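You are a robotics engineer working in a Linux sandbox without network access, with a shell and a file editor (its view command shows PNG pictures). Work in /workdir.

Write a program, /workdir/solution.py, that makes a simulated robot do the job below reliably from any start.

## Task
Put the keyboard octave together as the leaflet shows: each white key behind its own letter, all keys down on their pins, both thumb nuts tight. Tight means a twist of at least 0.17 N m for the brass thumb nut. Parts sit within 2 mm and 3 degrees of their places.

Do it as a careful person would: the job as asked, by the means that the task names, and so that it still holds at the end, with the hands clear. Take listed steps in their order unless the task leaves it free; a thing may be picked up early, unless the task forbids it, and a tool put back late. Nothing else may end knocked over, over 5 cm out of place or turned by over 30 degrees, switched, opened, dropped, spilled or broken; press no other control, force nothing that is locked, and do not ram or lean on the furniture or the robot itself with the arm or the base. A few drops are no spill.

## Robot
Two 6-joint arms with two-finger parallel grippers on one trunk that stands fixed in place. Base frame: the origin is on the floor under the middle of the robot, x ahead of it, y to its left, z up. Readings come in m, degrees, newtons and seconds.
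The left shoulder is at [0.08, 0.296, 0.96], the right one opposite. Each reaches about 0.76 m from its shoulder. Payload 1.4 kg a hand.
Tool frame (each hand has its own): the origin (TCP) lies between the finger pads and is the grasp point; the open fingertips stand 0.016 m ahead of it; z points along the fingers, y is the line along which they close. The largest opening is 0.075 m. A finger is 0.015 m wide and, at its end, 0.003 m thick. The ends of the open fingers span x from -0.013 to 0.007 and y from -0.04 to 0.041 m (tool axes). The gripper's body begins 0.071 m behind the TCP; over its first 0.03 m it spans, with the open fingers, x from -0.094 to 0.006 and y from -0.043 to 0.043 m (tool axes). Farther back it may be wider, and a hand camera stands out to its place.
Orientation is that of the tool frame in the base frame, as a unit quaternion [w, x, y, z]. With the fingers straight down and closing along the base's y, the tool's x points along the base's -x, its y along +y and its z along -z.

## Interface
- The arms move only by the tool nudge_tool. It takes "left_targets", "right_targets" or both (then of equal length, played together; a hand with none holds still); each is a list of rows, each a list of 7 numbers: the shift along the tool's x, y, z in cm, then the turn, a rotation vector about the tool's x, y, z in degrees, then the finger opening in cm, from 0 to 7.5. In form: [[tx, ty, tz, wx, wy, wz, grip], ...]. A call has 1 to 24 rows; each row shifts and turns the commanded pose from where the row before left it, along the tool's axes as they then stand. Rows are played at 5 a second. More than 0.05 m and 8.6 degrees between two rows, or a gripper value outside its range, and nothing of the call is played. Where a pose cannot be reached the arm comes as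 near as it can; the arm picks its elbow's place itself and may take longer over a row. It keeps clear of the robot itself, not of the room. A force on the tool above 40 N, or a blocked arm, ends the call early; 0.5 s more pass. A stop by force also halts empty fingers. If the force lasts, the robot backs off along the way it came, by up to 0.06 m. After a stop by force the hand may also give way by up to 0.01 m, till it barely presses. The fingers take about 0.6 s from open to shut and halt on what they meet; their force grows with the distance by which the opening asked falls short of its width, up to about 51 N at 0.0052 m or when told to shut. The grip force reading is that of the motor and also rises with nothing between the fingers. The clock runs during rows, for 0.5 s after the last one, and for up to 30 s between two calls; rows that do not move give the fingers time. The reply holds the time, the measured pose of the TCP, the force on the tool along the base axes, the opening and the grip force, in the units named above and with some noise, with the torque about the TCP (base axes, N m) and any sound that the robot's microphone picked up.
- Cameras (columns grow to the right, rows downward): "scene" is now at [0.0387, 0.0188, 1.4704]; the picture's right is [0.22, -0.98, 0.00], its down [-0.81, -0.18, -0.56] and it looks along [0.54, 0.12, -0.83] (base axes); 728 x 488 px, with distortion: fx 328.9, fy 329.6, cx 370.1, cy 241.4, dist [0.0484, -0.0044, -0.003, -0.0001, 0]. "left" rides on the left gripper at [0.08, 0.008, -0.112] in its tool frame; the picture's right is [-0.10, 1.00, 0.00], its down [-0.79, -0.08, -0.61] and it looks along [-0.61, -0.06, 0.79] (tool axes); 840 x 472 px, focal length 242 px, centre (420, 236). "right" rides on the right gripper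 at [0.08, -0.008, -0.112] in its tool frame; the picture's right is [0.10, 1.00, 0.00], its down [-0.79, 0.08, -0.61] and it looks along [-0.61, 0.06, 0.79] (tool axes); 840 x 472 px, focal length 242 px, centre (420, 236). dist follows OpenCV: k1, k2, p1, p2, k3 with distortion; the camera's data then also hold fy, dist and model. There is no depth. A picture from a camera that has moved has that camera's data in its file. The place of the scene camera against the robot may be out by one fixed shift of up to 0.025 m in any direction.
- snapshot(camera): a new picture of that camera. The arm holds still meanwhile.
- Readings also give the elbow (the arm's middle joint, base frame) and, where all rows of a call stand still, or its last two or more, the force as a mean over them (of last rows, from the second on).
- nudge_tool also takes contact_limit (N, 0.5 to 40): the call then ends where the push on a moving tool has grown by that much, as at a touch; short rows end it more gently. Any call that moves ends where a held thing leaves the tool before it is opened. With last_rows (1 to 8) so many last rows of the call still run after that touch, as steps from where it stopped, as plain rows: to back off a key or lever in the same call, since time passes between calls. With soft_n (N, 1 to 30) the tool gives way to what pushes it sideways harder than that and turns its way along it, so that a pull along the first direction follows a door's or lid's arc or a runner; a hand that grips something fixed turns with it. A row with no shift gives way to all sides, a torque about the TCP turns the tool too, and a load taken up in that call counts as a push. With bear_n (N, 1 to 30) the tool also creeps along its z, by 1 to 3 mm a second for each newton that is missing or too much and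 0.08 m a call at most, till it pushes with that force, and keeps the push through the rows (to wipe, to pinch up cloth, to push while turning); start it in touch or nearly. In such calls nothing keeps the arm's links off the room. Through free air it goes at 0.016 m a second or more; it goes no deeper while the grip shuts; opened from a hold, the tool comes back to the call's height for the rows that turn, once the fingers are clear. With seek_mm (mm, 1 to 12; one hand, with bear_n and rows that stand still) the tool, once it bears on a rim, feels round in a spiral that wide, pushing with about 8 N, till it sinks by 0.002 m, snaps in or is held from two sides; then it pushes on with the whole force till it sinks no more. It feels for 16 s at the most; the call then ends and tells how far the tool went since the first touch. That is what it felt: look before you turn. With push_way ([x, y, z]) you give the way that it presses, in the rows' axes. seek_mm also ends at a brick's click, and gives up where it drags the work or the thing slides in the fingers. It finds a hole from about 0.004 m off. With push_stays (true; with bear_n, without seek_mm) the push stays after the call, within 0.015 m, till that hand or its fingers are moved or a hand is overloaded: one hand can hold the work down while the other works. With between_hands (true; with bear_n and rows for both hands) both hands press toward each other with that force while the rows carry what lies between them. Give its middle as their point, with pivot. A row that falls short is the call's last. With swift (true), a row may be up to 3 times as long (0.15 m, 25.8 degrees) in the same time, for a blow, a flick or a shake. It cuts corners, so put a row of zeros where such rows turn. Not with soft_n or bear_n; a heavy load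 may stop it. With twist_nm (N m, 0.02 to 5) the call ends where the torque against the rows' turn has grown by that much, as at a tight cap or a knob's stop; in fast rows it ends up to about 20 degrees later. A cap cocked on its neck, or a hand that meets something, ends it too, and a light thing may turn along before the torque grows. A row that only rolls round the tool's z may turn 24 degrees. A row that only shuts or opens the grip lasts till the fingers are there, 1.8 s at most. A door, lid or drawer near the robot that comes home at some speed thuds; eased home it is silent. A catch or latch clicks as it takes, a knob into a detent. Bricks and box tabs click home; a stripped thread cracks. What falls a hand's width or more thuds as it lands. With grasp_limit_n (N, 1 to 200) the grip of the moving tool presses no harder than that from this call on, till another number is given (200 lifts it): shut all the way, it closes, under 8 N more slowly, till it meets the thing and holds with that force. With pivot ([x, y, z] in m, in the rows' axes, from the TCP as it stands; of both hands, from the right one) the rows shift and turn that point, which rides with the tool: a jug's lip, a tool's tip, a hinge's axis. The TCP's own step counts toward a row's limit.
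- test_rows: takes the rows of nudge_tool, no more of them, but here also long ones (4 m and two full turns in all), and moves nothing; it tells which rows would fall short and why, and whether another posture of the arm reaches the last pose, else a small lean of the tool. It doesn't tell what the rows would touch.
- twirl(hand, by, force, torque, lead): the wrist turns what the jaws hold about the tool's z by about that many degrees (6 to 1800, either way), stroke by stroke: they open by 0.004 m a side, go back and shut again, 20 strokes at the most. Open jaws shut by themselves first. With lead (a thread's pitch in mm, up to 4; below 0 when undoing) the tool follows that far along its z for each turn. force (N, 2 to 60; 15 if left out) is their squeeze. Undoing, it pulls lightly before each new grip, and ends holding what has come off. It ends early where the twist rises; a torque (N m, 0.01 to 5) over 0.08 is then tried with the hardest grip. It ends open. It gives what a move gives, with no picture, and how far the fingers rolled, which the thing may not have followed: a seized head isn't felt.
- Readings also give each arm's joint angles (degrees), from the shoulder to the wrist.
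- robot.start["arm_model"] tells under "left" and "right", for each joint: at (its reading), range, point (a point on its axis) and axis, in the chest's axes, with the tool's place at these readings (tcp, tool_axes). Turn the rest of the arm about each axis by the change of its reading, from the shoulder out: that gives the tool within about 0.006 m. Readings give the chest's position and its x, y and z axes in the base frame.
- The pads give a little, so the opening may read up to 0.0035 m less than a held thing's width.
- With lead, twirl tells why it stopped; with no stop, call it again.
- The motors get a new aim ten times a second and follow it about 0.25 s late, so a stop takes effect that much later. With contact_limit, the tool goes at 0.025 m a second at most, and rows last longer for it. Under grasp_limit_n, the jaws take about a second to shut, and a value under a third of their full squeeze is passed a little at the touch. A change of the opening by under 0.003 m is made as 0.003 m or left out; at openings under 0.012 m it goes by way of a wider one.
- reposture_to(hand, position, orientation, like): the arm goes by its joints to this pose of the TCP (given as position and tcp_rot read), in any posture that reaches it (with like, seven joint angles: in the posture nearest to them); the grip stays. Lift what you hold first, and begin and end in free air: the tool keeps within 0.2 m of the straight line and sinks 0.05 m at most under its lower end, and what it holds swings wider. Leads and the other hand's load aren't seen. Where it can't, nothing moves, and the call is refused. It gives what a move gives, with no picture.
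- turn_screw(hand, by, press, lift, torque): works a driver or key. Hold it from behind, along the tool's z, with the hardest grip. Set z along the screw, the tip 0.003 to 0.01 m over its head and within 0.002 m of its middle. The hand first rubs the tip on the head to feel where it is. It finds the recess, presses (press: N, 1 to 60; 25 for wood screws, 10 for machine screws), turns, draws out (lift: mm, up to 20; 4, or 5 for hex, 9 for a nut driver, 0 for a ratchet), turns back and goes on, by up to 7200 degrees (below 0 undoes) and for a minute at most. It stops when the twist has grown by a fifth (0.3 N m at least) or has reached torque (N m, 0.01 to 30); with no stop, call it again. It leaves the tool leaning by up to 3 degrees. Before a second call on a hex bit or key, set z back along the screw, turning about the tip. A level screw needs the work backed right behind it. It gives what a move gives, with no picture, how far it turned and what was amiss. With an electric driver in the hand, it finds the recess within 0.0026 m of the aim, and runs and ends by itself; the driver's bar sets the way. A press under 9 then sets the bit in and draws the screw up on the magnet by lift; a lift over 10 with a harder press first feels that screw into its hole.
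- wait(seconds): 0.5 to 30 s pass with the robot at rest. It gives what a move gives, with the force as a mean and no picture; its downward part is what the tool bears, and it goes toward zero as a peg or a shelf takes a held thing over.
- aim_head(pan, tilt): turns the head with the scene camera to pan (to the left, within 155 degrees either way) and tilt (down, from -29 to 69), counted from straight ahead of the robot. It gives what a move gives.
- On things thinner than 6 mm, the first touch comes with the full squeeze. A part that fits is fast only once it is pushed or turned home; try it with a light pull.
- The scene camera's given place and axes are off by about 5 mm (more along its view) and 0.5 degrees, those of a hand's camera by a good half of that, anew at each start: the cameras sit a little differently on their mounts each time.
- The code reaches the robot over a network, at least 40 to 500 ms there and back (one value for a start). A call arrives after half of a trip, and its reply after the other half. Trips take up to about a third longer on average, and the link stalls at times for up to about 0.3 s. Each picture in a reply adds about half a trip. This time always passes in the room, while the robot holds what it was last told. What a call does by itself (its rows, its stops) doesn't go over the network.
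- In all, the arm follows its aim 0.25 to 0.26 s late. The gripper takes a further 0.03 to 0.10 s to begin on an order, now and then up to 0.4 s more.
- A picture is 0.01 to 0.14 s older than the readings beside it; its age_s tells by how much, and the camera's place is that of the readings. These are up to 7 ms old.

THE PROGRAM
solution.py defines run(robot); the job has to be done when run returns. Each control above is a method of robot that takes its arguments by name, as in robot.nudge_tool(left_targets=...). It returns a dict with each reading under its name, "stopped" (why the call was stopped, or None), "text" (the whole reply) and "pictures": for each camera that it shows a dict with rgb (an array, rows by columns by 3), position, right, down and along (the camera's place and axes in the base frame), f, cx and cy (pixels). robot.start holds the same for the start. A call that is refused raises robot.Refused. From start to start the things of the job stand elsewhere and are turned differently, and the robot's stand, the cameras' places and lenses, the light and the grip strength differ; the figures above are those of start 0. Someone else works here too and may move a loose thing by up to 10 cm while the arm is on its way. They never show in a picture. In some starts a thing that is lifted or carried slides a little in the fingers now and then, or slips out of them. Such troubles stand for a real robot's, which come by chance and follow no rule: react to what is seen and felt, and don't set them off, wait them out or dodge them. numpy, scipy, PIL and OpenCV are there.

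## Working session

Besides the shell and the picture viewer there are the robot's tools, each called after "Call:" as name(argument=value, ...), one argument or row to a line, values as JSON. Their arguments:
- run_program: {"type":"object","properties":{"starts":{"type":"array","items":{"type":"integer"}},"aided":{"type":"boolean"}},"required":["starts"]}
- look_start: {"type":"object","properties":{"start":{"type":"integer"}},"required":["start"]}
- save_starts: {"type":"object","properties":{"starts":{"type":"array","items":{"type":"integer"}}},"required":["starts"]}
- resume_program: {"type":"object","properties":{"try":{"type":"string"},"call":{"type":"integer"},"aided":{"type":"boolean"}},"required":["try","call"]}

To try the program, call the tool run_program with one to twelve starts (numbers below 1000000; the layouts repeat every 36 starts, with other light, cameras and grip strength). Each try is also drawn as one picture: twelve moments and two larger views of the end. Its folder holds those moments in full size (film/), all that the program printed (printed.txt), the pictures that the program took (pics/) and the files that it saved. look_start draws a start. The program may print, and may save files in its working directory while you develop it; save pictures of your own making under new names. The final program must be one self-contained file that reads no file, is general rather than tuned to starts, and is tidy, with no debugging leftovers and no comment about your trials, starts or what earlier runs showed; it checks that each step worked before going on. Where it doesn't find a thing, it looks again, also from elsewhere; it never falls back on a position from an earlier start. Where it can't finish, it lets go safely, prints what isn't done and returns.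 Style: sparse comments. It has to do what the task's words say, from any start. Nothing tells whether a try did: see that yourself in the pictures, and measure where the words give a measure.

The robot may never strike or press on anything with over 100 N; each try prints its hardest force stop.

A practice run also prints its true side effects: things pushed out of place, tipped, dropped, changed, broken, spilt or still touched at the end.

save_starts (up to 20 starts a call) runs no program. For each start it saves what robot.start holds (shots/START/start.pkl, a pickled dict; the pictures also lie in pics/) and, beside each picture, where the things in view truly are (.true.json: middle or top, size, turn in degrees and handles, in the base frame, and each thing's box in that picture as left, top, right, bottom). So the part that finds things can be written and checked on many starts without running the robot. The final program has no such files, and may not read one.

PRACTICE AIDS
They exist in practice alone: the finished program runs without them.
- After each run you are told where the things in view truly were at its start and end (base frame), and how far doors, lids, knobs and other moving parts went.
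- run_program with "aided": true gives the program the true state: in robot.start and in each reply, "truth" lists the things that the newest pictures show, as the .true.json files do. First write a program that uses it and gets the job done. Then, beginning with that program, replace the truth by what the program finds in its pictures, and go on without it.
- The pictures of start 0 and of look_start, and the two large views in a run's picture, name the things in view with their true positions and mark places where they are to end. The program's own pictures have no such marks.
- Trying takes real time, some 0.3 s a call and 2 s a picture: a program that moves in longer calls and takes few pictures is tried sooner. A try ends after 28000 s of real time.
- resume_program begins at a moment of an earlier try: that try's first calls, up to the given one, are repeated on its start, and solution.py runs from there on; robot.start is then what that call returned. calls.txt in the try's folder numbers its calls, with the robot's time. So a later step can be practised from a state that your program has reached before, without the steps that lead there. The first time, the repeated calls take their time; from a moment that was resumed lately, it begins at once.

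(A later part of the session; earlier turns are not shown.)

Call:
run_program(
  starts=[34,35,36,37,38,39,40,41,42,43,44,45],
)

```text
start 34: the program ran to its end; ended at 1699 s after 937 calls; force stops 0; side effects: none; picture: runs/035_start34/film.png
truly, at the start (base frame, m): red dot key middle [0.337, 0.244, 0.748], turned -85.0 degrees; orange dot key middle [0.538, 0.309, 0.748], turned -81.0 degrees; yellow dot key middle [0.363, 0.356, 0.748], turned -76.0 degrees; green dot key middle [0.315, 0.17, 0.748], turned -92.0 degrees; teal dot key middle [0.53, 0.226, 0.748], turned -86.0 degrees; blue dot key middle [0.519, 0.17, 0.748], turned -86.0 degrees; purple dot key middle [0.33, 0.296, 0.748], turned -90.0 degrees; black key middle [0.319, -0.136, 0.754], turned -89.0 degrees; black key middle [0.33, -0.202, 0.754], turned -92.0 degrees; black key middle [0.394, -0.235, 0.754], turned -89.0 degrees; black key middle [0.3, -0.275, 0.754], turned -97.0 degrees; black key middle [0.37, -0.369, 0.754], turned -91.0 degrees; cheek block middle [0.482, -0.154, 0.751], turned -93.0 degrees; cheek block middle [0.584, -0.229, 0.751], turned -91.0 degrees; stop rail middle [0.29, 0.012, 0.746], turned -100.0 degrees; brass thumb nut middle [0.432, -0.3, 0.747], turned -121.0 degrees
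truly, at the end (base frame, m): red dot key middle [0.46, 0.091, 0.773], turned -89.0 degrees; orange dot key middle [0.46, 0.067, 0.773], turned -90.0 degrees; yellow dot key middle [0.459, 0.044, 0.773], turned -90.0 degrees; green dot key middle [0.46, 0.021, 0.773], turned -90.0 degrees; teal dot key middle [0.46, -0.003, 0.773], turned -90.0 degrees; blue dot key middle [0.46, -0.026, 0.773], turned -90.0 degrees; purple dot key middle [0.46, -0.05, 0.773], turned -90.0 degrees; black key middle [0.483, 0.082, 0.779], turned -90.0 degrees; black key middle [0.483, 0.053, 0.779], turned -89.0 degrees; black key middle [0.484, -0.041, 0.779], turned -90.0 degrees; black key middle [0.483, -0.015, 0.779], turned -90.0 degrees; black key middle [0.484, 0.012, 0.779], turned -90.0 degrees; cheek block middle [0.464, 0.117, 0.772], turned -90.0 degrees; cheek block middle [0.465, -0.077, 0.772], turned -90.0 degrees; stop rail middle [0.524, 0.02, 0.788], turned -90.0 degrees; brass thumb nut middle [0.524, 0.118, 0.801], turned -40.0 degrees
Looking again: the right arm stopped (out of reach).
Looking again: the right arm stopped (out of reach).
DONE real 3782

start 35: the program ran to its end; ended at 1624 s after 925 calls; force stops 0; side effects: none; picture: runs/035_start35/film.png
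truly, at the start (base frame, m): red dot key middle [0.38, 0.191, 0.748], turned -96.0 degrees; orange dot key middle [0.611, 0.283, 0.748], turned -88.0 degrees; yellow dot key middle [0.401, 0.289, 0.748], turned -93.0 degrees; green dot key middle [0.388, 0.136, 0.748], turned -86.0 degrees; teal dot key middle [0.566, 0.205, 0.748], turned -89.0 degrees; blue dot key middle [0.562, 0.137, 0.748], turned -77.0 degrees; purple dot key middle [0.388, 0.242, 0.748], turned -94.0 degrees; black key middle [0.442, -0.181, 0.754], turned -89.0 degrees; black key middle [0.398, -0.214, 0.754], turned -89.0 degrees; black key middle [0.392, -0.265, 0.754], turned -94.0 degrees; black key middle [0.387, -0.319, 0.754], turned -91.0 degrees; black key middle [0.339, -0.367, 0.754], turned -97.0 degrees; cheek block middle [0.556, -0.249, 0.751], turned 78.0 degrees; cheek block middle [0.51, -0.449, 0.751], turned 85.0 degrees; stop rail middle [0.313, -0.043, 0.746], turned 94.0 degrees; brass thumb nut middle [0.6, -0.327, 0.747], turned -109.0 degrees
truly, at the end (base frame, m): red dot key middle [0.468, 0.04, 0.773], turned -89.0 degrees; orange dot key middle [0.469, 0.016, 0.773], turned -89.0 degrees; yellow dot key middle [0.47, -0.007, 0.773], turned -89.0 degrees; green dot key middle [0.47, -0.031, 0.773], turned -89.0 degrees; teal dot key middle [0.471, -0.054, 0.773], turned -89.0 degrees; blue dot key middle [0.471, -0.077, 0.773], turned -89.0 degrees; purple dot key middle [0.471, -0.101, 0.773], turned -89.0 degrees; black key middle [0.495, -0.091, 0.779], turned -89.0 degrees; black key middle [0.495, -0.065, 0.779], turned -89.0 degrees; black key middle [0.494, -0.039, 0.779], turned -89.0 degrees; black key middle [0.493, 0.002, 0.779], turned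 -89.0 degrees; black key middle [0.492, 0.032, 0.779], turned -89.0 degrees; cheek block middle [0.477, -0.128, 0.772], turned 92.0 degrees; cheek block middle [0.473, 0.067, 0.772], turned 91.0 degrees; stop rail middle [0.535, -0.03, 0.788], turned 91.0 degrees; brass thumb nut middle [0.537, -0.126, 0.801], turned -101.0 degrees
DONE real 3962

start 36: the program ran to its end; ended at 1970 s after 975 calls; force stops 0; side effects: none; picture: runs/035_start36/film.png
truly, at the start (base frame, m): red dot key middle [0.486, 0.339, 0.748], turned -93.0 degrees; orange dot key middle [0.681, 0.434, 0.748], turned -81.0 degrees; yellow dot key middle [0.511, 0.456, 0.748], turned -101.0 degrees; green dot key middle [0.462, 0.292, 0.748], turned -90.0 degrees; teal dot key middle [0.682, 0.342, 0.748], turned -85.0 degrees; blue dot key middle [0.65, 0.278, 0.748], turned -89.0 degrees; purple dot key middle [0.461, 0.397, 0.748], turned -87.0 degrees; black key middle [0.491, -0.05, 0.754], turned -94.0 degrees; black key middle [0.454, -0.094, 0.754], turned -89.0 degrees; black key middle [0.454, -0.139, 0.754], turned -84.0 degrees; black key middle [0.508, -0.177, 0.754], turned -93.0 degrees; black key middle [0.469, -0.217, 0.754], turned -99.0 degrees; cheek block middle [0.708, -0.191, 0.751], turned 8.0 degrees; cheek block middle [0.564, -0.273, 0.751], turned -80.0 degrees; stop rail middle [0.425, 0.15, 0.746], turned -90.0 degrees; brass thumb nut middle [0.607, -0.151, 0.747], turned -90.0 degrees
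truly, at the end (base frame, m): red dot key middle [0.472, 0.191, 0.773], turned -92.0 degrees; orange dot key middle [0.47, 0.167, 0.773], turned -92.0 degrees; yellow dot key middle [0.469, 0.144, 0.773], turned -92.0 degrees; green dot key middle [0.469, 0.12, 0.773], turned -92.0 degrees; teal dot key middle [0.469, 0.096, 0.773], turned -92.0 degrees; blue dot key middle [0.467, 0.073, 0.773], turned -92.0 degrees; purple dot key middle [0.466, 0.05, 0.773], turned -92.0 degrees; black key middle [0.492, 0.084, 0.779], turned -92.0 degrees; black key middle [0.495, 0.18, 0.779], turned -92.0 degrees; black key middle [0.494, 0.151, 0.779], turned -92.0 degrees; black key middle [0.491, 0.057, 0.779], turned -92.0 degrees; black key middle [0.493, 0.111, 0.779], turned -92.0 degrees; cheek block middle [0.471, 0.022, 0.772], turned 88.0 degrees; cheek block middle [0.477, 0.217, 0.772], turned -92.0 degrees; stop rail middle [0.534, 0.118, 0.788], turned 88.0 degrees; brass thumb nut middle [0.537, 0.215, 0.801], turned -51.0 degrees
Looking again: the left arm stopped (stopped in row 4 (left hand): the held thing left the tool; the commanded pose is now the measured one).
DONE real 4141

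start 37: the program ran to its end; ended at 1793 s after 1006 calls; force stops 0; side effects: none; picture: runs/035_start37/film.png
truly, at the start (base frame, m): red dot key middle [0.473, 0.286, 0.748], turned -91.0 degrees; orange dot key middle [0.702, 0.379, 0.748], turned -112.0 degrees; yellow dot key middle [0.458, 0.41, 0.748], turned -93.0 degrees; green dot key middle [0.473, 0.238, 0.748], turned -86.0 degrees; teal dot key middle [0.657, 0.281, 0.748], turned -86.0 degrees; blue dot key middle [0.651, 0.226, 0.748], turned -86.0 degrees; purple dot key middle [0.454, 0.339, 0.748], turned -87.0 degrees; black key middle [0.441, -0.103, 0.754], turned -91.0 degrees; black key middle [0.447, -0.146, 0.754], turned -89.0 degrees; black key middle [0.455, -0.189, 0.754], turned -87.0 degrees; black key middle [0.448, -0.237, 0.754], turned -92.0 degrees; black key middle [0.445, -0.287, 0.754], turned -73.0 degrees; cheek block middle [0.738, -0.267, 0.751], turned 138.0 degrees; cheek block middle [0.634, -0.121, 0.751], turned -112.0 degrees; stop rail middle [0.432, 0.055, 0.746], turned -77.0 degrees; brass thumb nut middle [0.558, -0.248, 0.747], turned -119.0 degrees
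truly, at the end (base frame, m): red dot key middle [0.471, 0.14, 0.773], turned -92.0 degrees; orange dot key middle [0.471, 0.116, 0.773], turned -92.0 degrees; yellow dot key middle [0.471, 0.092, 0.773], turned -92.0 degrees; green dot key middle [0.47, 0.069, 0.773], turned -92.0 degrees; teal dot key middle [0.469, 0.046, 0.773], turned -92.0 degrees; blue dot key middle [0.468, 0.022, 0.773], turned -92.0 degrees; purple dot key middle [0.467, -0.002, 0.773], turned -92.0 degrees; black key middle [0.495, 0.13, 0.779], turned -91.0 degrees; black key middle [0.493, 0.06, 0.779], turned -92.0 degrees; black key middle [0.492, 0.007, 0.779], turned -92.0 degrees; black key middle [0.493, 0.033, 0.779], turned -92.0 degrees; black key middle [0.495, 0.101, 0.779], turned -92.0 degrees; cheek block middle [0.471, -0.029, 0.772], turned 88.0 degrees; cheek block middle [0.477, 0.166, 0.772], turned -92.0 degrees; stop rail middle [0.535, 0.066, 0.788], turned -92.0 degrees; brass thumb nut middle [0.537, 0.164, 0.801], turned -84.0 degrees
DONE real 4007

start 38: the program ran to its end; ended at 2400 s after 1133 calls; force stops 0; side effects: none; picture: runs/035_start38/film.png
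truly, at the start (base frame, m): red dot key middle [0.355, 0.188, 0.748], turned -92.0 degrees; orange dot key middle [0.581, 0.27, 0.748], turned -94.0 degrees; yellow dot key middle [0.398, 0.297, 0.748], turned -84.0 degrees; green dot key middle [0.369, 0.136, 0.748], turned -94.0 degrees; teal dot key middle [0.535, 0.194, 0.748], turned -90.0 degrees; blue dot key middle [0.551, 0.133, 0.748], turned 75.0 degrees; purple dot key middle [0.382, 0.243, 0.748], turned -84.0 degrees; black key middle [0.336, -0.158, 0.754], turned -103.0 degrees; black key middle [0.362, -0.217, 0.754], turned -98.0 degrees; black key middle [0.389, -0.281, 0.754], turned -86.0 degrees; black key middle [0.406, -0.328, 0.754], turned 102.0 degrees; black key middle [0.375, -0.39, 0.754], turned -75.0 degrees; cheek block middle [0.504, -0.209, 0.751], turned -65.0 degrees; cheek block middle [0.658, -0.387, 0.751], turned -1.0 degrees; stop rail middle [0.337, -0.013, 0.746], turned 101.0 degrees; brass thumb nut middle [0.498, -0.298, 0.747], turned -97.0 degrees
truly, at the end (base frame, m): red dot key middle [0.479, 0.037, 0.773], turned -90.0 degrees; orange dot key middle [0.479, 0.014, 0.773], turned -90.0 degrees; yellow dot key middle [0.479, -0.01, 0.773], turned -90.0 degrees; green dot key middle [0.479, -0.033, 0.773], turned -90.0 degrees; teal dot key middle [0.478, -0.056, 0.773], turned -90.0 degrees; blue dot key middle [0.478, -0.08, 0.773], turned -91.0 degrees; purple dot key middle [0.479, -0.103, 0.773], turned -90.0 degrees; black key middle [0.503, 0.029, 0.779], turned -90.0 degrees; black key middle [0.503, 0.0, 0.779], turned -90.0 degrees; black key middle [0.503, -0.068, 0.779], turned -91.0 degrees; black key middle [0.503, -0.095, 0.779], turned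 -90.0 degrees; black key middle [0.502, -0.042, 0.779], turned -91.0 degrees; cheek block middle [0.484, 0.065, 0.772], turned -90.0 degrees; cheek block middle [0.483, -0.13, 0.772], turned 90.0 degrees; stop rail middle [0.544, -0.033, 0.788], turned 90.0 degrees; brass thumb nut middle [0.544, 0.064, 0.801], turned -43.0 degrees
Looking again: the key A has another key's dot.
DONE real 4948

start 39: the program ran to its end; ended at 2051 s after 983 calls; force stops 0; side effects: none; picture: runs/035_start39/film.png
truly, at the start (base frame, m): red dot key middle [0.453, 0.29, 0.748], turned -99.0 degrees; orange dot key middle [0.687, 0.375, 0.748], turned -100.0 degrees; yellow dot key middle [0.508, 0.428, 0.748], turned -65.0 degrees; green dot key middle [0.48, 0.24, 0.748], turned -90.0 degrees; teal dot key middle [0.752, 0.293, 0.748], turned -82.0 degrees; blue dot key middle [0.674, 0.222, 0.748], turned -95.0 degrees; purple dot key middle [0.473, 0.347, 0.748], turned -92.0 degrees; black key middle [0.46, -0.075, 0.754], turned -83.0 degrees; black key middle [0.432, -0.122, 0.754], turned -103.0 degrees; black key middle [0.442, -0.178, 0.754], turned -89.0 degrees; black key middle [0.485, -0.225, 0.754], turned -103.0 degrees; black key middle [0.499, -0.304, 0.754], turned 107.0 degrees; cheek block middle [0.658, -0.095, 0.751], turned -92.0 degrees; cheek block middle [0.656, -0.193, 0.751], turned -90.0 degrees; stop rail middle [0.405, 0.091, 0.746], turned -94.0 degrees; brass thumb nut middle [0.579, -0.265, 0.747], turned -179.0 degrees
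truly, at the end (base frame, m): red dot key middle [0.478, 0.147, 0.773], turned -96.0 degrees; orange dot key middle [0.476, 0.124, 0.773], turned -96.0 degrees; yellow dot key middle [0.473, 0.1, 0.773], turned -96.0 degrees; green dot key middle [0.471, 0.077, 0.773], turned -96.0 degrees; teal dot key middle [0.469, 0.054, 0.773], turned -96.0 degrees; blue dot key middle [0.466, 0.031, 0.773], turned -96.0 degrees; purple dot key middle [0.464, 0.007, 0.773], turned -96.0 degrees; black key middle [0.493, 0.066, 0.779], turned -96.0 degrees; black key middle [0.501, 0.135, 0.779], turned -96.0 degrees; black key middle [0.498, 0.106, 0.779], turned -96.0 degrees; black key middle [0.491, 0.04, 0.779], turned -96.0 degrees; black key middle [0.488, 0.013, 0.779], turned -96.0 degrees; cheek block middle [0.465, -0.021, 0.772], turned -97.0 degrees; cheek block middle [0.486, 0.173, 0.772], turned -97.0 degrees; stop rail middle [0.536, 0.069, 0.788], turned -96.0 degrees; brass thumb nut middle [0.546, 0.167, 0.801], turned -170.0 degrees
Looking again: the stop rail doesn't go down.
DONE real 4206

start 40: the program ran to its end; ended at 2199 s after 1032 calls; force stops 0; side effects: none; picture: runs/035_start40/film.png
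truly, at the start (base frame, m): red dot key middle [0.33, 0.343, 0.748], turned -90.0 degrees; orange dot key middle [0.581, 0.426, 0.748], turned -106.0 degrees; yellow dot key middle [0.359, 0.442, 0.748], turned -94.0 degrees; green dot key middle [0.329, 0.29, 0.748], turned -100.0 degrees; teal dot key middle [0.52, 0.336, 0.748], turned 86.0 degrees; blue dot key middle [0.5, 0.286, 0.748], turned -94.0 degrees; purple dot key middle [0.33, 0.396, 0.748], turned -90.0 degrees; black key middle [0.384, -0.054, 0.754], turned -93.0 degrees; black key middle [0.331, -0.099, 0.754], turned -92.0 degrees; black key middle [0.323, -0.136, 0.754], turned -93.0 degrees; black key middle [0.287, -0.178, 0.754], turned -93.0 degrees; black key middle [0.395, -0.252, 0.754], turned -103.0 degrees; cheek block middle [0.586, 0.11, 0.751], turned 175.0 degrees; cheek block middle [0.593, -0.194, 0.751], turned 16.0 degrees; stop rail middle [0.307, 0.086, 0.746], turned -76.0 degrees; brass thumb nut middle [0.527, -0.112, 0.747], turned -120.0 degrees
truly, at the end (base frame, m): red dot key middle [0.46, 0.191, 0.773], turned -90.0 degrees; orange dot key middle [0.459, 0.167, 0.773], turned -90.0 degrees; yellow dot key middle [0.459, 0.143, 0.773], turned -90.0 degrees; green dot key middle [0.459, 0.12, 0.773], turned -90.0 degrees; teal dot key middle [0.459, 0.096, 0.773], turned -90.0 degrees; blue dot key middle [0.459, 0.073, 0.773], turned -90.0 degrees; purple dot key middle [0.459, 0.049, 0.773], turned -90.0 degrees; black key middle [0.483, 0.111, 0.779], turned -90.0 degrees; black key middle [0.482, 0.152, 0.779], turned -90.0 degrees; black key middle [0.483, 0.181, 0.779], turned -90.0 degrees; black key middle [0.482, 0.058, 0.779], turned -90.0 degrees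; black key middle [0.483, 0.085, 0.779], turned -90.0 degrees; cheek block middle [0.464, 0.217, 0.772], turned -90.0 degrees; cheek block middle [0.463, 0.022, 0.772], turned 90.0 degrees; stop rail middle [0.523, 0.119, 0.788], turned -90.0 degrees; brass thumb nut middle [0.523, 0.022, 0.801], turned -131.0 degrees
Looking again: the key A is not where it was.
DONE real 4835

start 41: the program ran to its end; ended at 1836 s after 917 calls; force stops 0; side effects: none; picture: runs/035_start41/film.png
truly, at the start (base frame, m): red dot key middle [0.336, 0.336, 0.748], turned -90.0 degrees; orange dot key middle [0.522, 0.404, 0.748], turned -94.0 degrees; yellow dot key middle [0.323, 0.448, 0.748], turned -84.0 degrees; green dot key middle [0.323, 0.294, 0.748], turned -91.0 degrees; teal dot key middle [0.514, 0.349, 0.748], turned -94.0 degrees; blue dot key middle [0.518, 0.303, 0.748], turned -91.0 degrees; purple dot key middle [0.309, 0.396, 0.748], turned -91.0 degrees; black key middle [0.301, -0.04, 0.754], turned -91.0 degrees; black key middle [0.352, -0.076, 0.754], turned -94.0 degrees; black key middle [0.289, -0.133, 0.754], turned -79.0 degrees; black key middle [0.294, -0.173, 0.754], turned -89.0 degrees; black key middle [0.314, -0.253, 0.754], turned -67.0 degrees; cheek block middle [0.499, -0.044, 0.751], turned -94.0 degrees; cheek block middle [0.506, -0.134, 0.751], turned -89.0 degrees; stop rail middle [0.241, 0.147, 0.746], turned 80.0 degrees; brass thumb nut middle [0.432, -0.221, 0.747], turned -104.0 degrees
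truly, at the end (base frame, m): red dot key middle [0.455, 0.184, 0.773], turned -96.0 degrees; orange dot key middle [0.452, 0.161, 0.773], turned -96.0 degrees; yellow dot key middle [0.45, 0.137, 0.773], turned -96.0 degrees; green dot key middle [0.448, 0.114, 0.773], turned -96.0 degrees; teal dot key middle [0.445, 0.091, 0.773], turned -96.0 degrees; blue dot key middle [0.443, 0.068, 0.773], turned -96.0 degrees; purple dot key middle [0.44, 0.044, 0.773], turned -96.0 degrees; black key middle [0.474, 0.144, 0.779], turned -96.0 degrees; black key middle [0.47, 0.103, 0.779], turned -96.0 degrees; black key middle [0.478, 0.173, 0.779], turned -96.0 degrees; black key middle [0.464, 0.051, 0.779], turned -96.0 degrees; black key middle [0.468, 0.077, 0.779], turned -96.0 degrees; cheek block middle [0.463, 0.211, 0.772], turned -96.0 degrees; cheek block middle [0.441, 0.017, 0.772], turned -96.0 degrees; stop rail middle [0.512, 0.107, 0.788], turned 84.0 degrees; brass thumb nut middle [0.523, 0.204, 0.801], turned -94.0 degrees
DONE real 4243

start 42: the program ran to its end; ended at 1736 s after 908 calls; force stops 0; side effects: none; picture: runs/035_start42/film.png
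truly, at the start (base frame, m): red dot key middle [0.365, 0.18, 0.748], turned -90.0 degrees; orange dot key middle [0.618, 0.243, 0.748], turned -70.0 degrees; yellow dot key middle [0.492, 0.319, 0.748], turned -85.0 degrees; green dot key middle [0.359, 0.119, 0.748], turned -88.0 degrees; teal dot key middle [0.542, 0.178, 0.748], turned -91.0 degrees; blue dot key middle [0.546, 0.123, 0.748], turned -86.0 degrees; purple dot key middle [0.391, 0.242, 0.748], turned -107.0 degrees; black key middle [0.363, -0.18, 0.754], turned -88.0 degrees; black key middle [0.335, -0.233, 0.754], turned -96.0 degrees; black key middle [0.411, -0.294, 0.754], turned -90.0 degrees; black key middle [0.346, -0.329, 0.754], turned -85.0 degrees; black key middle [0.445, -0.382, 0.754], turned -90.0 degrees; cheek block middle [0.514, -0.2, 0.751], turned -76.0 degrees; cheek block middle [0.645, -0.426, 0.751], turned 95.0 degrees; stop rail middle [0.355, -0.047, 0.746], turned -77.0 degrees; brass thumb nut middle [0.603, -0.35, 0.747], turned -70.0 degrees
truly, at the end (base frame, m): red dot key middle [0.458, 0.038, 0.773], turned -90.0 degrees; orange dot key middle [0.458, 0.014, 0.773], turned -90.0 degrees; yellow dot key middle [0.458, -0.009, 0.773], turned -90.0 degrees; green dot key middle [0.458, -0.033, 0.773], turned -90.0 degrees; teal dot key middle [0.458, -0.056, 0.773], turned -90.0 degrees; blue dot key middle [0.458, -0.079, 0.773], turned -90.0 degrees; purple dot key middle [0.459, -0.103, 0.773], turned -90.0 degrees; black key middle [0.482, -0.041, 0.779], turned -90.0 degrees; black key middle [0.482, 0.029, 0.779], turned -90.0 degrees; black key middle [0.482, -0.067, 0.779], turned -90.0 degrees; black key middle [0.482, 0.0, 0.779], turned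 -90.0 degrees; black key middle [0.482, -0.094, 0.779], turned -90.0 degrees; cheek block middle [0.462, 0.064, 0.772], turned -90.0 degrees; cheek block middle [0.463, -0.13, 0.772], turned 90.0 degrees; stop rail middle [0.523, -0.033, 0.788], turned -90.0 degrees; brass thumb nut middle [0.523, -0.13, 0.801], turned -69.0 degrees
Looking again: the black key doesn't go down.
DONE real 3714

start 43: the program ran to its end; ended at 1716 s after 828 calls; force stops 0; side effects: none; picture: runs/035_start43/film.png
truly, at the start (base frame, m): red dot key middle [0.316, 0.25, 0.748], turned -89.0 degrees; orange dot key middle [0.573, 0.301, 0.748], turned -97.0 degrees; yellow dot key middle [0.318, 0.351, 0.748], turned -86.0 degrees; green dot key middle [0.315, 0.196, 0.748], turned -82.0 degrees; teal dot key middle [0.494, 0.248, 0.748], turned -90.0 degrees; blue dot key middle [0.506, 0.194, 0.748], turned -91.0 degrees; purple dot key middle [0.336, 0.3, 0.748], turned -95.0 degrees; black key middle [0.312, -0.153, 0.754], turned -94.0 degrees; black key middle [0.379, -0.19, 0.754], turned -87.0 degrees; black key middle [0.307, -0.245, 0.754], turned -92.0 degrees; black key middle [0.295, -0.285, 0.754], turned -85.0 degrees; black key middle [0.387, -0.347, 0.754], turned -67.0 degrees; cheek block middle [0.647, -0.352, 0.751], turned -159.0 degrees; cheek block middle [0.523, -0.168, 0.751], turned -107.0 degrees; stop rail middle [0.294, 0.042, 0.746], turned -70.0 degrees; brass thumb nut middle [0.412, -0.281, 0.747], turned -71.0 degrees
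truly, at the end (base frame, m): red dot key middle [0.46, 0.09, 0.773], turned -89.0 degrees; orange dot key middle [0.46, 0.067, 0.773], turned -90.0 degrees; yellow dot key middle [0.461, 0.043, 0.773], turned -90.0 degrees; green dot key middle [0.461, 0.02, 0.773], turned -90.0 degrees; teal dot key middle [0.461, -0.004, 0.773], turned -90.0 degrees; blue dot key middle [0.46, -0.027, 0.773], turned -90.0 degrees; purple dot key middle [0.46, -0.051, 0.773], turned -90.0 degrees; black key middle [0.484, 0.082, 0.779], turned -89.0 degrees; black key middle [0.484, 0.052, 0.779], turned -89.0 degrees; black key middle [0.484, -0.015, 0.779], turned -90.0 degrees; black key middle [0.483, -0.042, 0.779], turned -90.0 degrees; black key middle [0.484, 0.012, 0.779], turned -90.0 degrees; cheek block middle [0.466, -0.078, 0.772], turned -90.0 degrees; cheek block middle [0.464, 0.117, 0.772], turned -90.0 degrees; stop rail middle [0.524, 0.02, 0.788], turned -90.0 degrees; brass thumb nut middle [0.525, -0.078, 0.801], turned -7.0 degrees
DONE real 3629

start 44: the program ran to its end; ended at 2105 s after 1220 calls; force stops 0; side effects: none; picture: runs/035_start44/film.png
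truly, at the start (base frame, m): red dot key middle [0.419, 0.334, 0.748], turned -94.0 degrees; orange dot key middle [0.664, 0.419, 0.748], turned -108.0 degrees; yellow dot key middle [0.433, 0.453, 0.748], turned -96.0 degrees; green dot key middle [0.408, 0.284, 0.748], turned -90.0 degrees; teal dot key middle [0.607, 0.35, 0.748], turned -84.0 degrees; blue dot key middle [0.618, 0.29, 0.748], turned -94.0 degrees; purple dot key middle [0.438, 0.386, 0.748], turned -97.0 degrees; black key middle [0.402, -0.045, 0.754], turned -97.0 degrees; black key middle [0.419, -0.09, 0.754], turned -85.0 degrees; black key middle [0.417, -0.133, 0.754], turned -94.0 degrees; black key middle [0.401, -0.17, 0.754], turned -85.0 degrees; black key middle [0.406, -0.223, 0.754], turned -77.0 degrees; cheek block middle [0.601, -0.053, 0.751], turned 99.0 degrees; cheek block middle [0.581, -0.11, 0.751], turned -91.0 degrees; stop rail middle [0.353, 0.126, 0.746], turned -97.0 degrees; brass thumb nut middle [0.553, -0.227, 0.747], turned -102.0 degrees
truly, at the end (base frame, m): red dot key middle [0.48, 0.191, 0.773], turned -90.0 degrees; orange dot key middle [0.481, 0.169, 0.773], turned -90.0 degrees; yellow dot key middle [0.481, 0.145, 0.773], turned -90.0 degrees; green dot key middle [0.481, 0.121, 0.773], turned -90.0 degrees; teal dot key middle [0.48, 0.098, 0.773], turned -90.0 degrees; blue dot key middle [0.48, 0.074, 0.773], turned -90.0 degrees; purple dot key middle [0.48, 0.051, 0.773], turned -90.0 degrees; black key middle [0.504, 0.153, 0.779], turned -90.0 degrees; black key middle [0.503, 0.059, 0.779], turned -89.0 degrees; black key middle [0.504, 0.112, 0.779], turned -91.0 degrees; black key middle [0.504, 0.183, 0.779], turned -90.0 degrees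; black key middle [0.504, 0.086, 0.779], turned -90.0 degrees; cheek block middle [0.484, 0.023, 0.772], turned 90.0 degrees; cheek block middle [0.485, 0.219, 0.772], turned -90.0 degrees; stop rail middle [0.544, 0.121, 0.788], turned -90.0 degrees; brass thumb nut middle [0.546, 0.218, 0.801], turned -62.0 degrees
Looking again: the right camera doesn't make out the frame.
Looking again: the black key doesn't go onto its pin.
DONE real 4560

start 45: the program ran to its end; ended at 1733 s after 901 calls; force stops 0; side effects: none; picture: runs/035_start45/film.png
truly, at the start (base frame, m): red dot key middle [0.37, 0.232, 0.748], turned -88.0 degrees; orange dot key middle [0.632, 0.318, 0.748], turned -78.0 degrees; yellow dot key middle [0.352, 0.366, 0.748], turned -93.0 degrees; green dot key middle [0.392, 0.184, 0.748], turned -86.0 degrees; teal dot key middle [0.545, 0.246, 0.748], turned -93.0 degrees; blue dot key middle [0.577, 0.187, 0.748], turned -95.0 degrees; purple dot key middle [0.362, 0.318, 0.748], turned -94.0 degrees; black key middle [0.478, -0.148, 0.754], turned -70.0 degrees; black key middle [0.328, -0.135, 0.754], turned -95.0 degrees; black key middle [0.361, -0.216, 0.754], turned -110.0 degrees; black key middle [0.396, -0.271, 0.754], turned -96.0 degrees; black key middle [0.401, -0.358, 0.754], turned -90.0 degrees; cheek block middle [0.635, -0.043, 0.751], turned 173.0 degrees; cheek block middle [0.576, -0.215, 0.751], turned -80.0 degrees; stop rail middle [0.326, 0.029, 0.746], turned 85.0 degrees; brass thumb nut middle [0.512, -0.279, 0.747], turned -108.0 degrees
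truly, at the end (base frame, m): red dot key middle [0.475, 0.094, 0.773], turned -90.0 degrees; orange dot key middle [0.474, 0.07, 0.773], turned -90.0 degrees; yellow dot key middle [0.475, 0.047, 0.773], turned -90.0 degrees; green dot key middle [0.474, 0.023, 0.773], turned -90.0 degrees; teal dot key middle [0.474, 0.0, 0.773], turned -90.0 degrees; blue dot key middle [0.473, -0.023, 0.773], turned -90.0 degrees; purple dot key middle [0.474, -0.047, 0.773], turned -90.0 degrees; black key middle [0.498, -0.038, 0.779], turned -91.0 degrees; black key middle [0.499, 0.085, 0.779], turned -90.0 degrees; black key middle [0.498, 0.056, 0.779], turned -90.0 degrees; black key middle [0.498, 0.015, 0.779], turned -90.0 degrees; black key middle [0.498, -0.012, 0.779], turned -91.0 degrees; cheek block middle [0.478, -0.074, 0.772], turned 90.0 degrees; cheek block middle [0.479, 0.12, 0.772], turned -90.0 degrees; stop rail middle [0.539, 0.023, 0.788], turned 90.0 degrees; brass thumb nut middle [0.54, 0.121, 0.801], turned -50.0 degrees
Looking again: the key D is not where it was.
DONE real 3994
```

```bash
cd /workdir; for s in 34 35 36 37 38 39 40 41 42 43 44 45; do echo "== $s"; grep -E "wrench=|tighten=|inspect=" runs/035_start$s/trace.txt | grep -B4 "tighten=" | cut -c1-110; done
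```

```text
== 34
 782 1346   inspect= [ 0.03 -0.   -0.   -0.01  0.01  0.  ] 0.98
 796 1377   wrench= 0.41 idle 0.04 at -53
 799 1382   inspect= [ 0.07  0.01  0.    0.04  0.   -0.  ] 0.88
 804 1389   wrench= 0.39 idle 0.04 at 57
 806 1393  tighten= real 2895
--
 907 1641   inspect= [ 0.08 -0.03 -0.57 -0.07  0.39  0.  ] 0.99
 923 1673   wrench= 0.58 idle 0.05 at -45
 926 1678   inspect= [ 0.05 -0.02 -0.01  0.04  0.01  0.  ] 0.98
 932 1687   wrench= 0.42 idle 0.05 at 103
 934 1690  tighten= real 3775
== 35
 729 1216   inspect= [-0.01  0.03  0.03  0.03 -0.01 -0.  ] 0.94
 747 1253   wrench= 0.35 idle 0.09 at -70
 750 1258   inspect= [-0.08 -0.12  0.03  0.01  0.07  0.  ] 0.90
 761 1273   wrench= 0.42 idle 0.09 at 51
 763 1276  tighten= real 2724
--
 889 1552   inspect= [-0.    0.03  0.02  0.05  0.    0.  ] 0.91
 909 1597   wrench= 0.33 idle 0.05 at 5
 912 1602   inspect= [ 0.01 -0.04  0.15  0.01  1.13 -0.  ] 1.00
 920 1612   wrench= 0.35 idle 0.05 at 104
 922 1616  tighten= real 3955
== 36
 761 1473   inspect= [ 0.01  0.11  1.22  0.16 -0.11 -0.  ] 1.00
 783 1524   wrench= 0.42 idle 0.05 at -6
 786 1529   inspect= [-0.04  0.03 -0.    0.07  0.    0.  ] 0.99
 795 1543   wrench= 0.39 idle 0.05 at 84
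 797 1546  tighten= real 2834
--
 951 1930   inspect= [-0.03 -0.07  0.5   0.09  0.03 -0.  ] 1.00
 960 1944   wrench= 0.43 idle 0.05 at 32
 963 1948   inspect= [-0.05  0.   -0.01  0.07 -0.    0.  ] 0.98
 970 1958   wrench= 0.33 idle 0.05 at 34
 972 1961  tighten= real 4133
== 37
 789 1322   inspect= [-0.09  0.02  0.79 -0.02  0.05 -0.  ] 0.95
 807 1364   wrench= 0.50 idle 0.06 at -42
 810 1369   inspect= [-0.    0.08 -0.76  0.01 -0.    0.  ] 0.97
 822 1385   wrench= 0.34 idle 0.06 at 80
 824 1389  tighten= real 2622
--
 976 1745   inspect= [-0.07 -0.07  0.16 -0.05  0.22  0.  ] 0.99
 984 1758   wrench= 0.36 idle 0.10 at 85
 987 1762   inspect= [-0.29  0.04 -0.6  -0.04  0.29  0.  ] 1.00
1001 1781   wrench= 0.36 idle 0.10 at 82
1003 1785  tighten= real 4001
== 38
 970 2006   inspect= [-0.05  0.1   0.71 -0.08  0.03 -0.  ] 0.93
 990 2069   wrench= 0.43 idle 0.10 at -61
 993 2075   inspect= [-0.06  0.07 -0.09 -0.03  0.59  0.  ] 0.96
1004 2095   wrench= 0.37 idle 0.10 at 30
1006 2099  tighten= real 4102
--
1110 2352   inspect= [-0.04  0.05  0.47 -0.07  0.49  0.  ] 0.96
1120 2371   wrench= 0.33 idle 0.06 at 18
1123 2376   inspect= [-0.05 -0.03 -0.01  0.02  0.    0.  ] 0.98
1128 2385   wrench= 0.40 idle 0.06 at 102
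1130 2390  tighten= real 4940
== 39
 776 1559   inspect= [-0.03  0.15 -0.13 -0.02 -0.33  0.  ] 1.00
 784 1574   wrench= 0.44 idle 0.07 at 1
 787 1579   inspect= [-0.04  0.19 -0.46  0.01  0.15  0.  ] 0.97
 795 1592   wrench= 0.47 idle 0.07 at 88
 797 1596  tighten= real 2707
--
 959 2003   inspect= [-0.01  0.02  0.    0.12  0.01  0.  ] 0.90
 965 2016   wrench= 0.37 idle 0.06 at 92
 968 2020   inspect= [-0.02  0.1   0.11  0.27  0.43 -0.  ] 0.92
 978 2038   wrench= 0.39 idle 0.06 at 92
 980 2042  tighten= real 4199
== 40
 824 1647   inspect= [-0.01  0.19 -0.09 -0.11  0.44 -0.  ] 1.00
 841 1695   wrench= 0.32 idle 0.06 at 13
 844 1699   inspect= [-0.05  0.   -1.25 -0.03  0.41  0.  ] 1.00
 850 1710   wrench= 0.33 idle 0.06 at 98
 852 1715  tighten= real 3304
--
1006 2149   inspect= [-0.04 -0.09  0.31  0.04 -0.38  0.  ] 0.98
1015 2165   wrench= 0.33 idle 0.07 at 31
1018 2170   inspect= [-0.07  0.02  0.31  0.05 -0.48  0.  ] 0.98
1027 2186   wrench= 0.35 idle 0.07 at 31
1029 2190  tighten= real 4828
== 41
 674 1256   inspect= [-0.01  0.05  0.   -0.06  0.    0.  ] 0.99
 696 1306   wrench= 0.39 idle 0.09 at 17
 699 1310   inspect= [-0.1   0.14 -0.7  -0.03  0.73  0.  ] 1.00
 705 1320   wrench= 0.41 idle 0.09 at 95
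 707 1324  tighten= real 2574
--
 893 1784   inspect= [-0.04 -0.01 -0.    0.02  0.01  0.  ] 0.98
 901 1803   wrench= 0.39 idle 0.04 at -85
 904 1810   inspect= [-0.04  0.03 -0.02  0.01  0.06  0.  ] 1.00
 912 1823   wrench= 0.34 idle 0.04 at 31
 914 1827  tighten= real 4217
== 42
 753 1392   inspect= [-0.01  0.08  1.42 -0.   -0.98 -0.  ] 0.96
 777 1453   wrench= 0.34 idle 0.05 at -86
 780 1458   inspect= [-0.02  0.03  0.11 -0.02 -0.12 -0.  ] 0.98
 785 1466   wrench= 0.41 idle 0.05 at 73
 787 1470  tighten= real 2884
--
 868 1652   inspect= [-0.01  0.08  1.19 -0.02  0.51  0.  ] 1.00
 888 1700   wrench= 0.40 idle 0.03 at -81
 891 1706   inspect= [-0.07  0.02 -0.02  0.04  1.2  -0.  ] 0.97
 903 1724   wrench= 0.49 idle 0.03 at 95
 905 1728  tighten= real 3706
== 43
 676 1356   inspect= [ 0.04  0.12  0.19  0.05  0.74 -0.  ] 0.97
 692 1404   wrench= 0.38 idle 0.04 at -102
 695 1409   inspect= [-0.03  0.01 -0.68 -0.08  0.72  0.  ] 1.00
 706 1428   wrench= 0.33 idle 0.04 at 75
 708 1432  tighten= real 2788
--
 781 1613   inspect= [0.04 0.06 0.63 0.01 0.6  0.  ] 1.00
 811 1682   wrench= 0.40 idle 0.03 at 71
 814 1686   inspect= [-0.12 -0.07 -2.2  -0.04  0.86  0.  ] 1.00
 823 1702   wrench= 0.38 idle 0.03 at 98
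 825 1706  tighten= real 3620
== 44
 996 1617   inspect= [ 0.04  0.04  0.01 -0.03  0.01  0.  ] 0.96
1014 1660   wrench= 0.41 idle 0.08 at 69
1017 1664   inspect= [ 0.04  0.03 -0.01 -0.06  0.    0.  ] 1.00
1024 1673   wrench= 0.41 idle 0.08 at 101
1026 1677  tighten= real 3254
--
1192 2048   inspect= [-0.05  0.02  0.    0.01 -0.01  0.  ] 0.97
1205 2080   wrench= 0.36 idle 0.06 at -35
1208 2084   inspect= [-0.01 -0.03  0.43  0.12 -0.   -0.  ] 0.98
1215 2094   wrench= 0.37 idle 0.06 at 22
1217 2097  tighten= real 4553
== 45
 693 1262   inspect= [ 0.05  0.04  0.5  -0.08  0.31 -0.  ] 1.00
 714 1312   wrench= 0.43 idle 0.04 at -95
 717 1317   inspect= [-0.01  0.11 -0.51 -0.16  0.16 -0.  ] 1.00
 725 1328   wrench= 0.41 idle 0.04 at 82
 727 1333  tighten= real 2595
--
 873 1686   inspect= [ 0.28  0.07  1.29 -0.06 -0.22 -0.  ] 0.95
 882 1700   wrench= 0.37 idle 0.06 at 84
 885 1704   inspect= [-0.18  0.01 -0.5  -0.15  0.1  -0.  ] 0.92
 896 1721   wrench= 0.46 idle 0.06 at 82
 898 1724  tighten= real 3986
```

```bash
cd /workdir && for s in 34 35 36 37 38 39 40 41 42 43 44 45; do echo "== $s"; grep -E "RAISED|TEXT|STOPPED|press|drag|hand_over" runs/035_start$s/trace.txt | grep -v "twist" | cut -c1-170 | head -14; done
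```

```text
== 34
 373  611    TEXT right hand out of reach, approached as far as the arm can: row 3 (row 3: the arm would meet the robot's body; short by 0.003 m and 0.0 degrees)
 374  612   pick RAISED Stopped('the right arm stopped (out of reach)')
 374  612  carry RAISED Stopped('the right arm stopped (out of reach)')
 420  692    TEXT right hand out of reach, approached as far as the arm can: row 3 (row 3: the arm would meet the robot's body; short by 0.003 m and 0.0 degrees)
 421  693   pick RAISED Stopped('the right arm stopped (out of reach)')
 421  693  carry RAISED Stopped('the right arm stopped (out of reach)')
 791 1371    STOPPED stopped in row 14 (left hand): the torque grew by the amount asked; the commanded pose is now the measured one
 792 1372   stroke RAISED Stopped('the left arm stopped (stopped in row 14 (left hand): the torque grew by the amount asked; the commanded pose is now the measured one)')
 918 1667    STOPPED stopped in row 8 (right hand): the torque grew by the amount asked; the commanded pose is now the measured one
 919 1668   stroke RAISED Stopped('the right arm stopped (stopped in row 8 (right hand): the torque grew by the amount asked; the commanded pose is now the measured one)'
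== 35
 743 1248    STOPPED stopped in row 5 (left hand): the torque grew by the amount asked; the commanded pose is now the measured one
 744 1249   stroke RAISED Stopped('the left arm stopped (stopped in row 5 (left hand): the torque grew by the amount asked; the commanded pose is now the measured one)')
 901 1587    STOPPED stopped in row 11 (right hand): the torque grew by the amount asked; the commanded pose is now the measured one
 902 1587   stroke RAISED Stopped('the right arm stopped (stopped in row 11 (right hand): the torque grew by the amount asked; the commanded pose is now the measured one)
== 36
 136  303    STOPPED stopped in row 4 (left hand): the held thing left the tool; the commanded pose is now the measured one
 137  304   pick RAISED Stopped('the left arm stopped (stopped in row 4 (left hand): the held thing left the tool; the commanded pose is now the measured one)')
 137  304  carry RAISED Stopped('the left arm stopped (stopped in row 4 (left hand): the held thing left the tool; the commanded pose is now the measured one)')
 537  980  drag right
 548 1007  drag right
 562 1046  drag right
 778 1518    STOPPED stopped in row 14 (left hand): the torque grew by the amount asked; the commanded pose is now the measured one
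 779 1519   stroke RAISED Stopped('the left arm stopped (stopped in row 14 (left hand): the torque grew by the amount asked; the commanded pose is now the measured one)')
 956 1939    STOPPED stopped in row 5 (left hand): the torque grew by the amount asked; the commanded pose is now the measured one
 957 1940   stroke RAISED Stopped('the left arm stopped (stopped in row 5 (left hand): the torque grew by the amount asked; the commanded pose is now the measured one)')
== 37
 126  259  drag left
 614  984  drag right
 802 1358    STOPPED stopped in row 15 (left hand): the torque grew by the amount asked; the commanded pose is now the measured one
 803 1359   stroke RAISED Stopped('the left arm stopped (stopped in row 15 (left hand): the torque grew by the amount asked; the commanded pose is now the measured one)')
 979 1752    STOPPED stopped in row 10 (right hand): the torque grew by the amount asked; the commanded pose is now the measured one
 980 1752   stroke RAISED Stopped('the right arm stopped (stopped in row 10 (right hand): the torque grew by the amount asked; the commanded pose is now the measured one)
== 38
 322  660    locate RAISED Mislaid("the key A has another key's dot")
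 322  660   pick RAISED Mislaid("the key A has another key's dot")
 322  660  carry RAISED Mislaid("the key A has another key's dot")
 749 1466  drag right
 986 2063    STOPPED stopped in row 4 (left hand): the torque grew by the amount asked; the commanded pose is now the measured one
 987 2064   stroke RAISED Stopped('the left arm stopped (stopped in row 4 (left hand): the torque grew by the amount asked; the commanded pose is now the measured one)')
1115 2363    STOPPED stopped in row 10 (right hand): the torque grew by the amount asked; the commanded pose is now the measured one
1116 2364   stroke RAISED Stopped('the right arm stopped (stopped in row 10 (right hand): the torque grew by the amount asked; the commanded pose is now the measured one)
== 39
 634 1233   seat RAISED Trouble("the stop rail doesn't go down")
 634 1233  carry RAISED Trouble("the stop rail doesn't go down")
 779 1567    STOPPED stopped in row 12 (left hand): the torque grew by the amount asked; the commanded pose is now the measured one
 780 1568   stroke RAISED Stopped('the left arm stopped (stopped in row 12 (left hand): the torque grew by the amount asked; the commanded pose is now the measured one)')
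 948 1985    STOPPED stopped in row 6 (right hand): the held thing left the tool; the commanded pose is now the measured one
 949 1986   stroke RAISED Stopped('the right arm stopped (stopped in row 6 (right hand): the held thing left the tool; the commanded pose is now the measured one)')
 961 2010    STOPPED stopped in row 8 (right hand): the torque grew by the amount asked; the commanded pose is now the measured one
 962 2011   stroke RAISED Stopped('the right arm stopped (stopped in row 8 (right hand): the torque grew by the amount asked; the commanded pose is now the measured one)'
== 40
 213  441    locate RAISED Mislaid('the key A is not where it was')
 213  441   pick RAISED Mislaid('the key A is not where it was')
 213  441  carry RAISED Mislaid('the key A is not where it was')
 572 1086  drag left
 620 1192  drag right
 837 1689    STOPPED stopped in row 10 (left hand): the torque grew by the amount asked; the commanded pose is now the measured one
 838 1690   stroke RAISED Stopped('the left arm stopped (stopped in row 10 (left hand): the torque grew by the amount asked; the commanded pose is now the measured one)')
1011 2159    STOPPED stopped in row 7 (left hand): the torque grew by the amount asked; the commanded pose is now the measured one
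1012 2160   stroke RAISED Stopped('the left arm stopped (stopped in row 7 (left hand): the torque grew by the amount asked; the commanded pose is now the measured one)')
== 41
 691 1298    STOPPED stopped in row 10 (left hand): the torque grew by the amount asked; the commanded pose is now the measured one
 692 1300   stroke RAISED Stopped('the left arm stopped (stopped in row 10 (left hand): the torque grew by the amount asked; the commanded pose is now the measured one)')
 897 1798    STOPPED stopped in row 8 (left hand): the torque grew by the amount asked; the commanded pose is now the measured one
 898 1799   stroke RAISED Stopped('the left arm stopped (stopped in row 8 (left hand): the torque grew by the amount asked; the commanded pose is now the measured one)')
== 42
 457  826   seat RAISED Trouble("the black key doesn't go down")
 457  826  carry RAISED Trouble("the black key doesn't go down")
 773 1448    STOPPED stopped in row 17 (left hand): the torque grew by the amount asked; the commanded pose is now the measured one
 774 1449   stroke RAISED Stopped('the left arm stopped (stopped in row 17 (left hand): the torque grew by the amount asked; the commanded pose is now the measured one)')
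 884 1695    STOPPED stopped in row 19 (right hand): the torque grew by the amount asked; the commanded pose is now the measured one
 885 1696   stroke RAISED Stopped('the right arm stopped (stopped in row 19 (right hand): the torque grew by the amount asked; the commanded pose is now the measured one)
== 43
 688 1398    STOPPED stopped in row 20 (left hand): the torque grew by the amount asked; the commanded pose is now the measured one
 689 1399   stroke RAISED Stopped('the left arm stopped (stopped in row 20 (left hand): the torque grew by the amount asked; the commanded pose is now the measured one)')
 807 1676    STOPPED stopped in row 6 (right hand): the torque grew by the amount asked; the commanded pose is now the measured one
 808 1677   stroke RAISED Stopped('the right arm stopped (stopped in row 6 (right hand): the torque grew by the amount asked; the commanded pose is now the measured one)'
== 44
  35  110  calibrate RAISED Mislaid("the right camera doesn't make out the frame")
 640  964   thread RAISED Trouble("the black key doesn't go onto its pin")
 640  964  carry RAISED Trouble("the black key doesn't go onto its pin")
1009 1654    STOPPED stopped in row 5 (left hand): the torque grew by the amount asked; the commanded pose is now the measured one
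1010 1655   stroke RAISED Stopped('the left arm stopped (stopped in row 5 (left hand): the torque grew by the amount asked; the commanded pose is now the measured one)')
1201 2075    STOPPED stopped in row 15 (left hand): the torque grew by the amount asked; the commanded pose is now the measured one
1202 2076   stroke RAISED Stopped('the left arm stopped (stopped in row 15 (left hand): the torque grew by the amount asked; the commanded pose is now the measured one)')
== 45
 105  241    locate RAISED Mislaid('the key D is not where it was')
 105  241   pick RAISED Mislaid('the key D is not where it was')
 105  241  carry RAISED Mislaid('the key D is not where it was')
 515  894  drag right
 709 1305    STOPPED stopped in row 18 (left hand): the torque grew by the amount asked; the commanded pose is now the measured one
 710 1306   stroke RAISED Stopped('the left arm stopped (stopped in row 18 (left hand): the torque grew by the amount asked; the commanded pose is now the measured one)')
 866 1677    STOPPED stopped in row 7 (right hand): the torque grew by the amount asked; the commanded pose is now the measured one
 867 1678   stroke RAISED Stopped('the right arm stopped (stopped in row 7 (right hand): the torque grew by the amount asked; the commanded pose is now the measured one)'
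```

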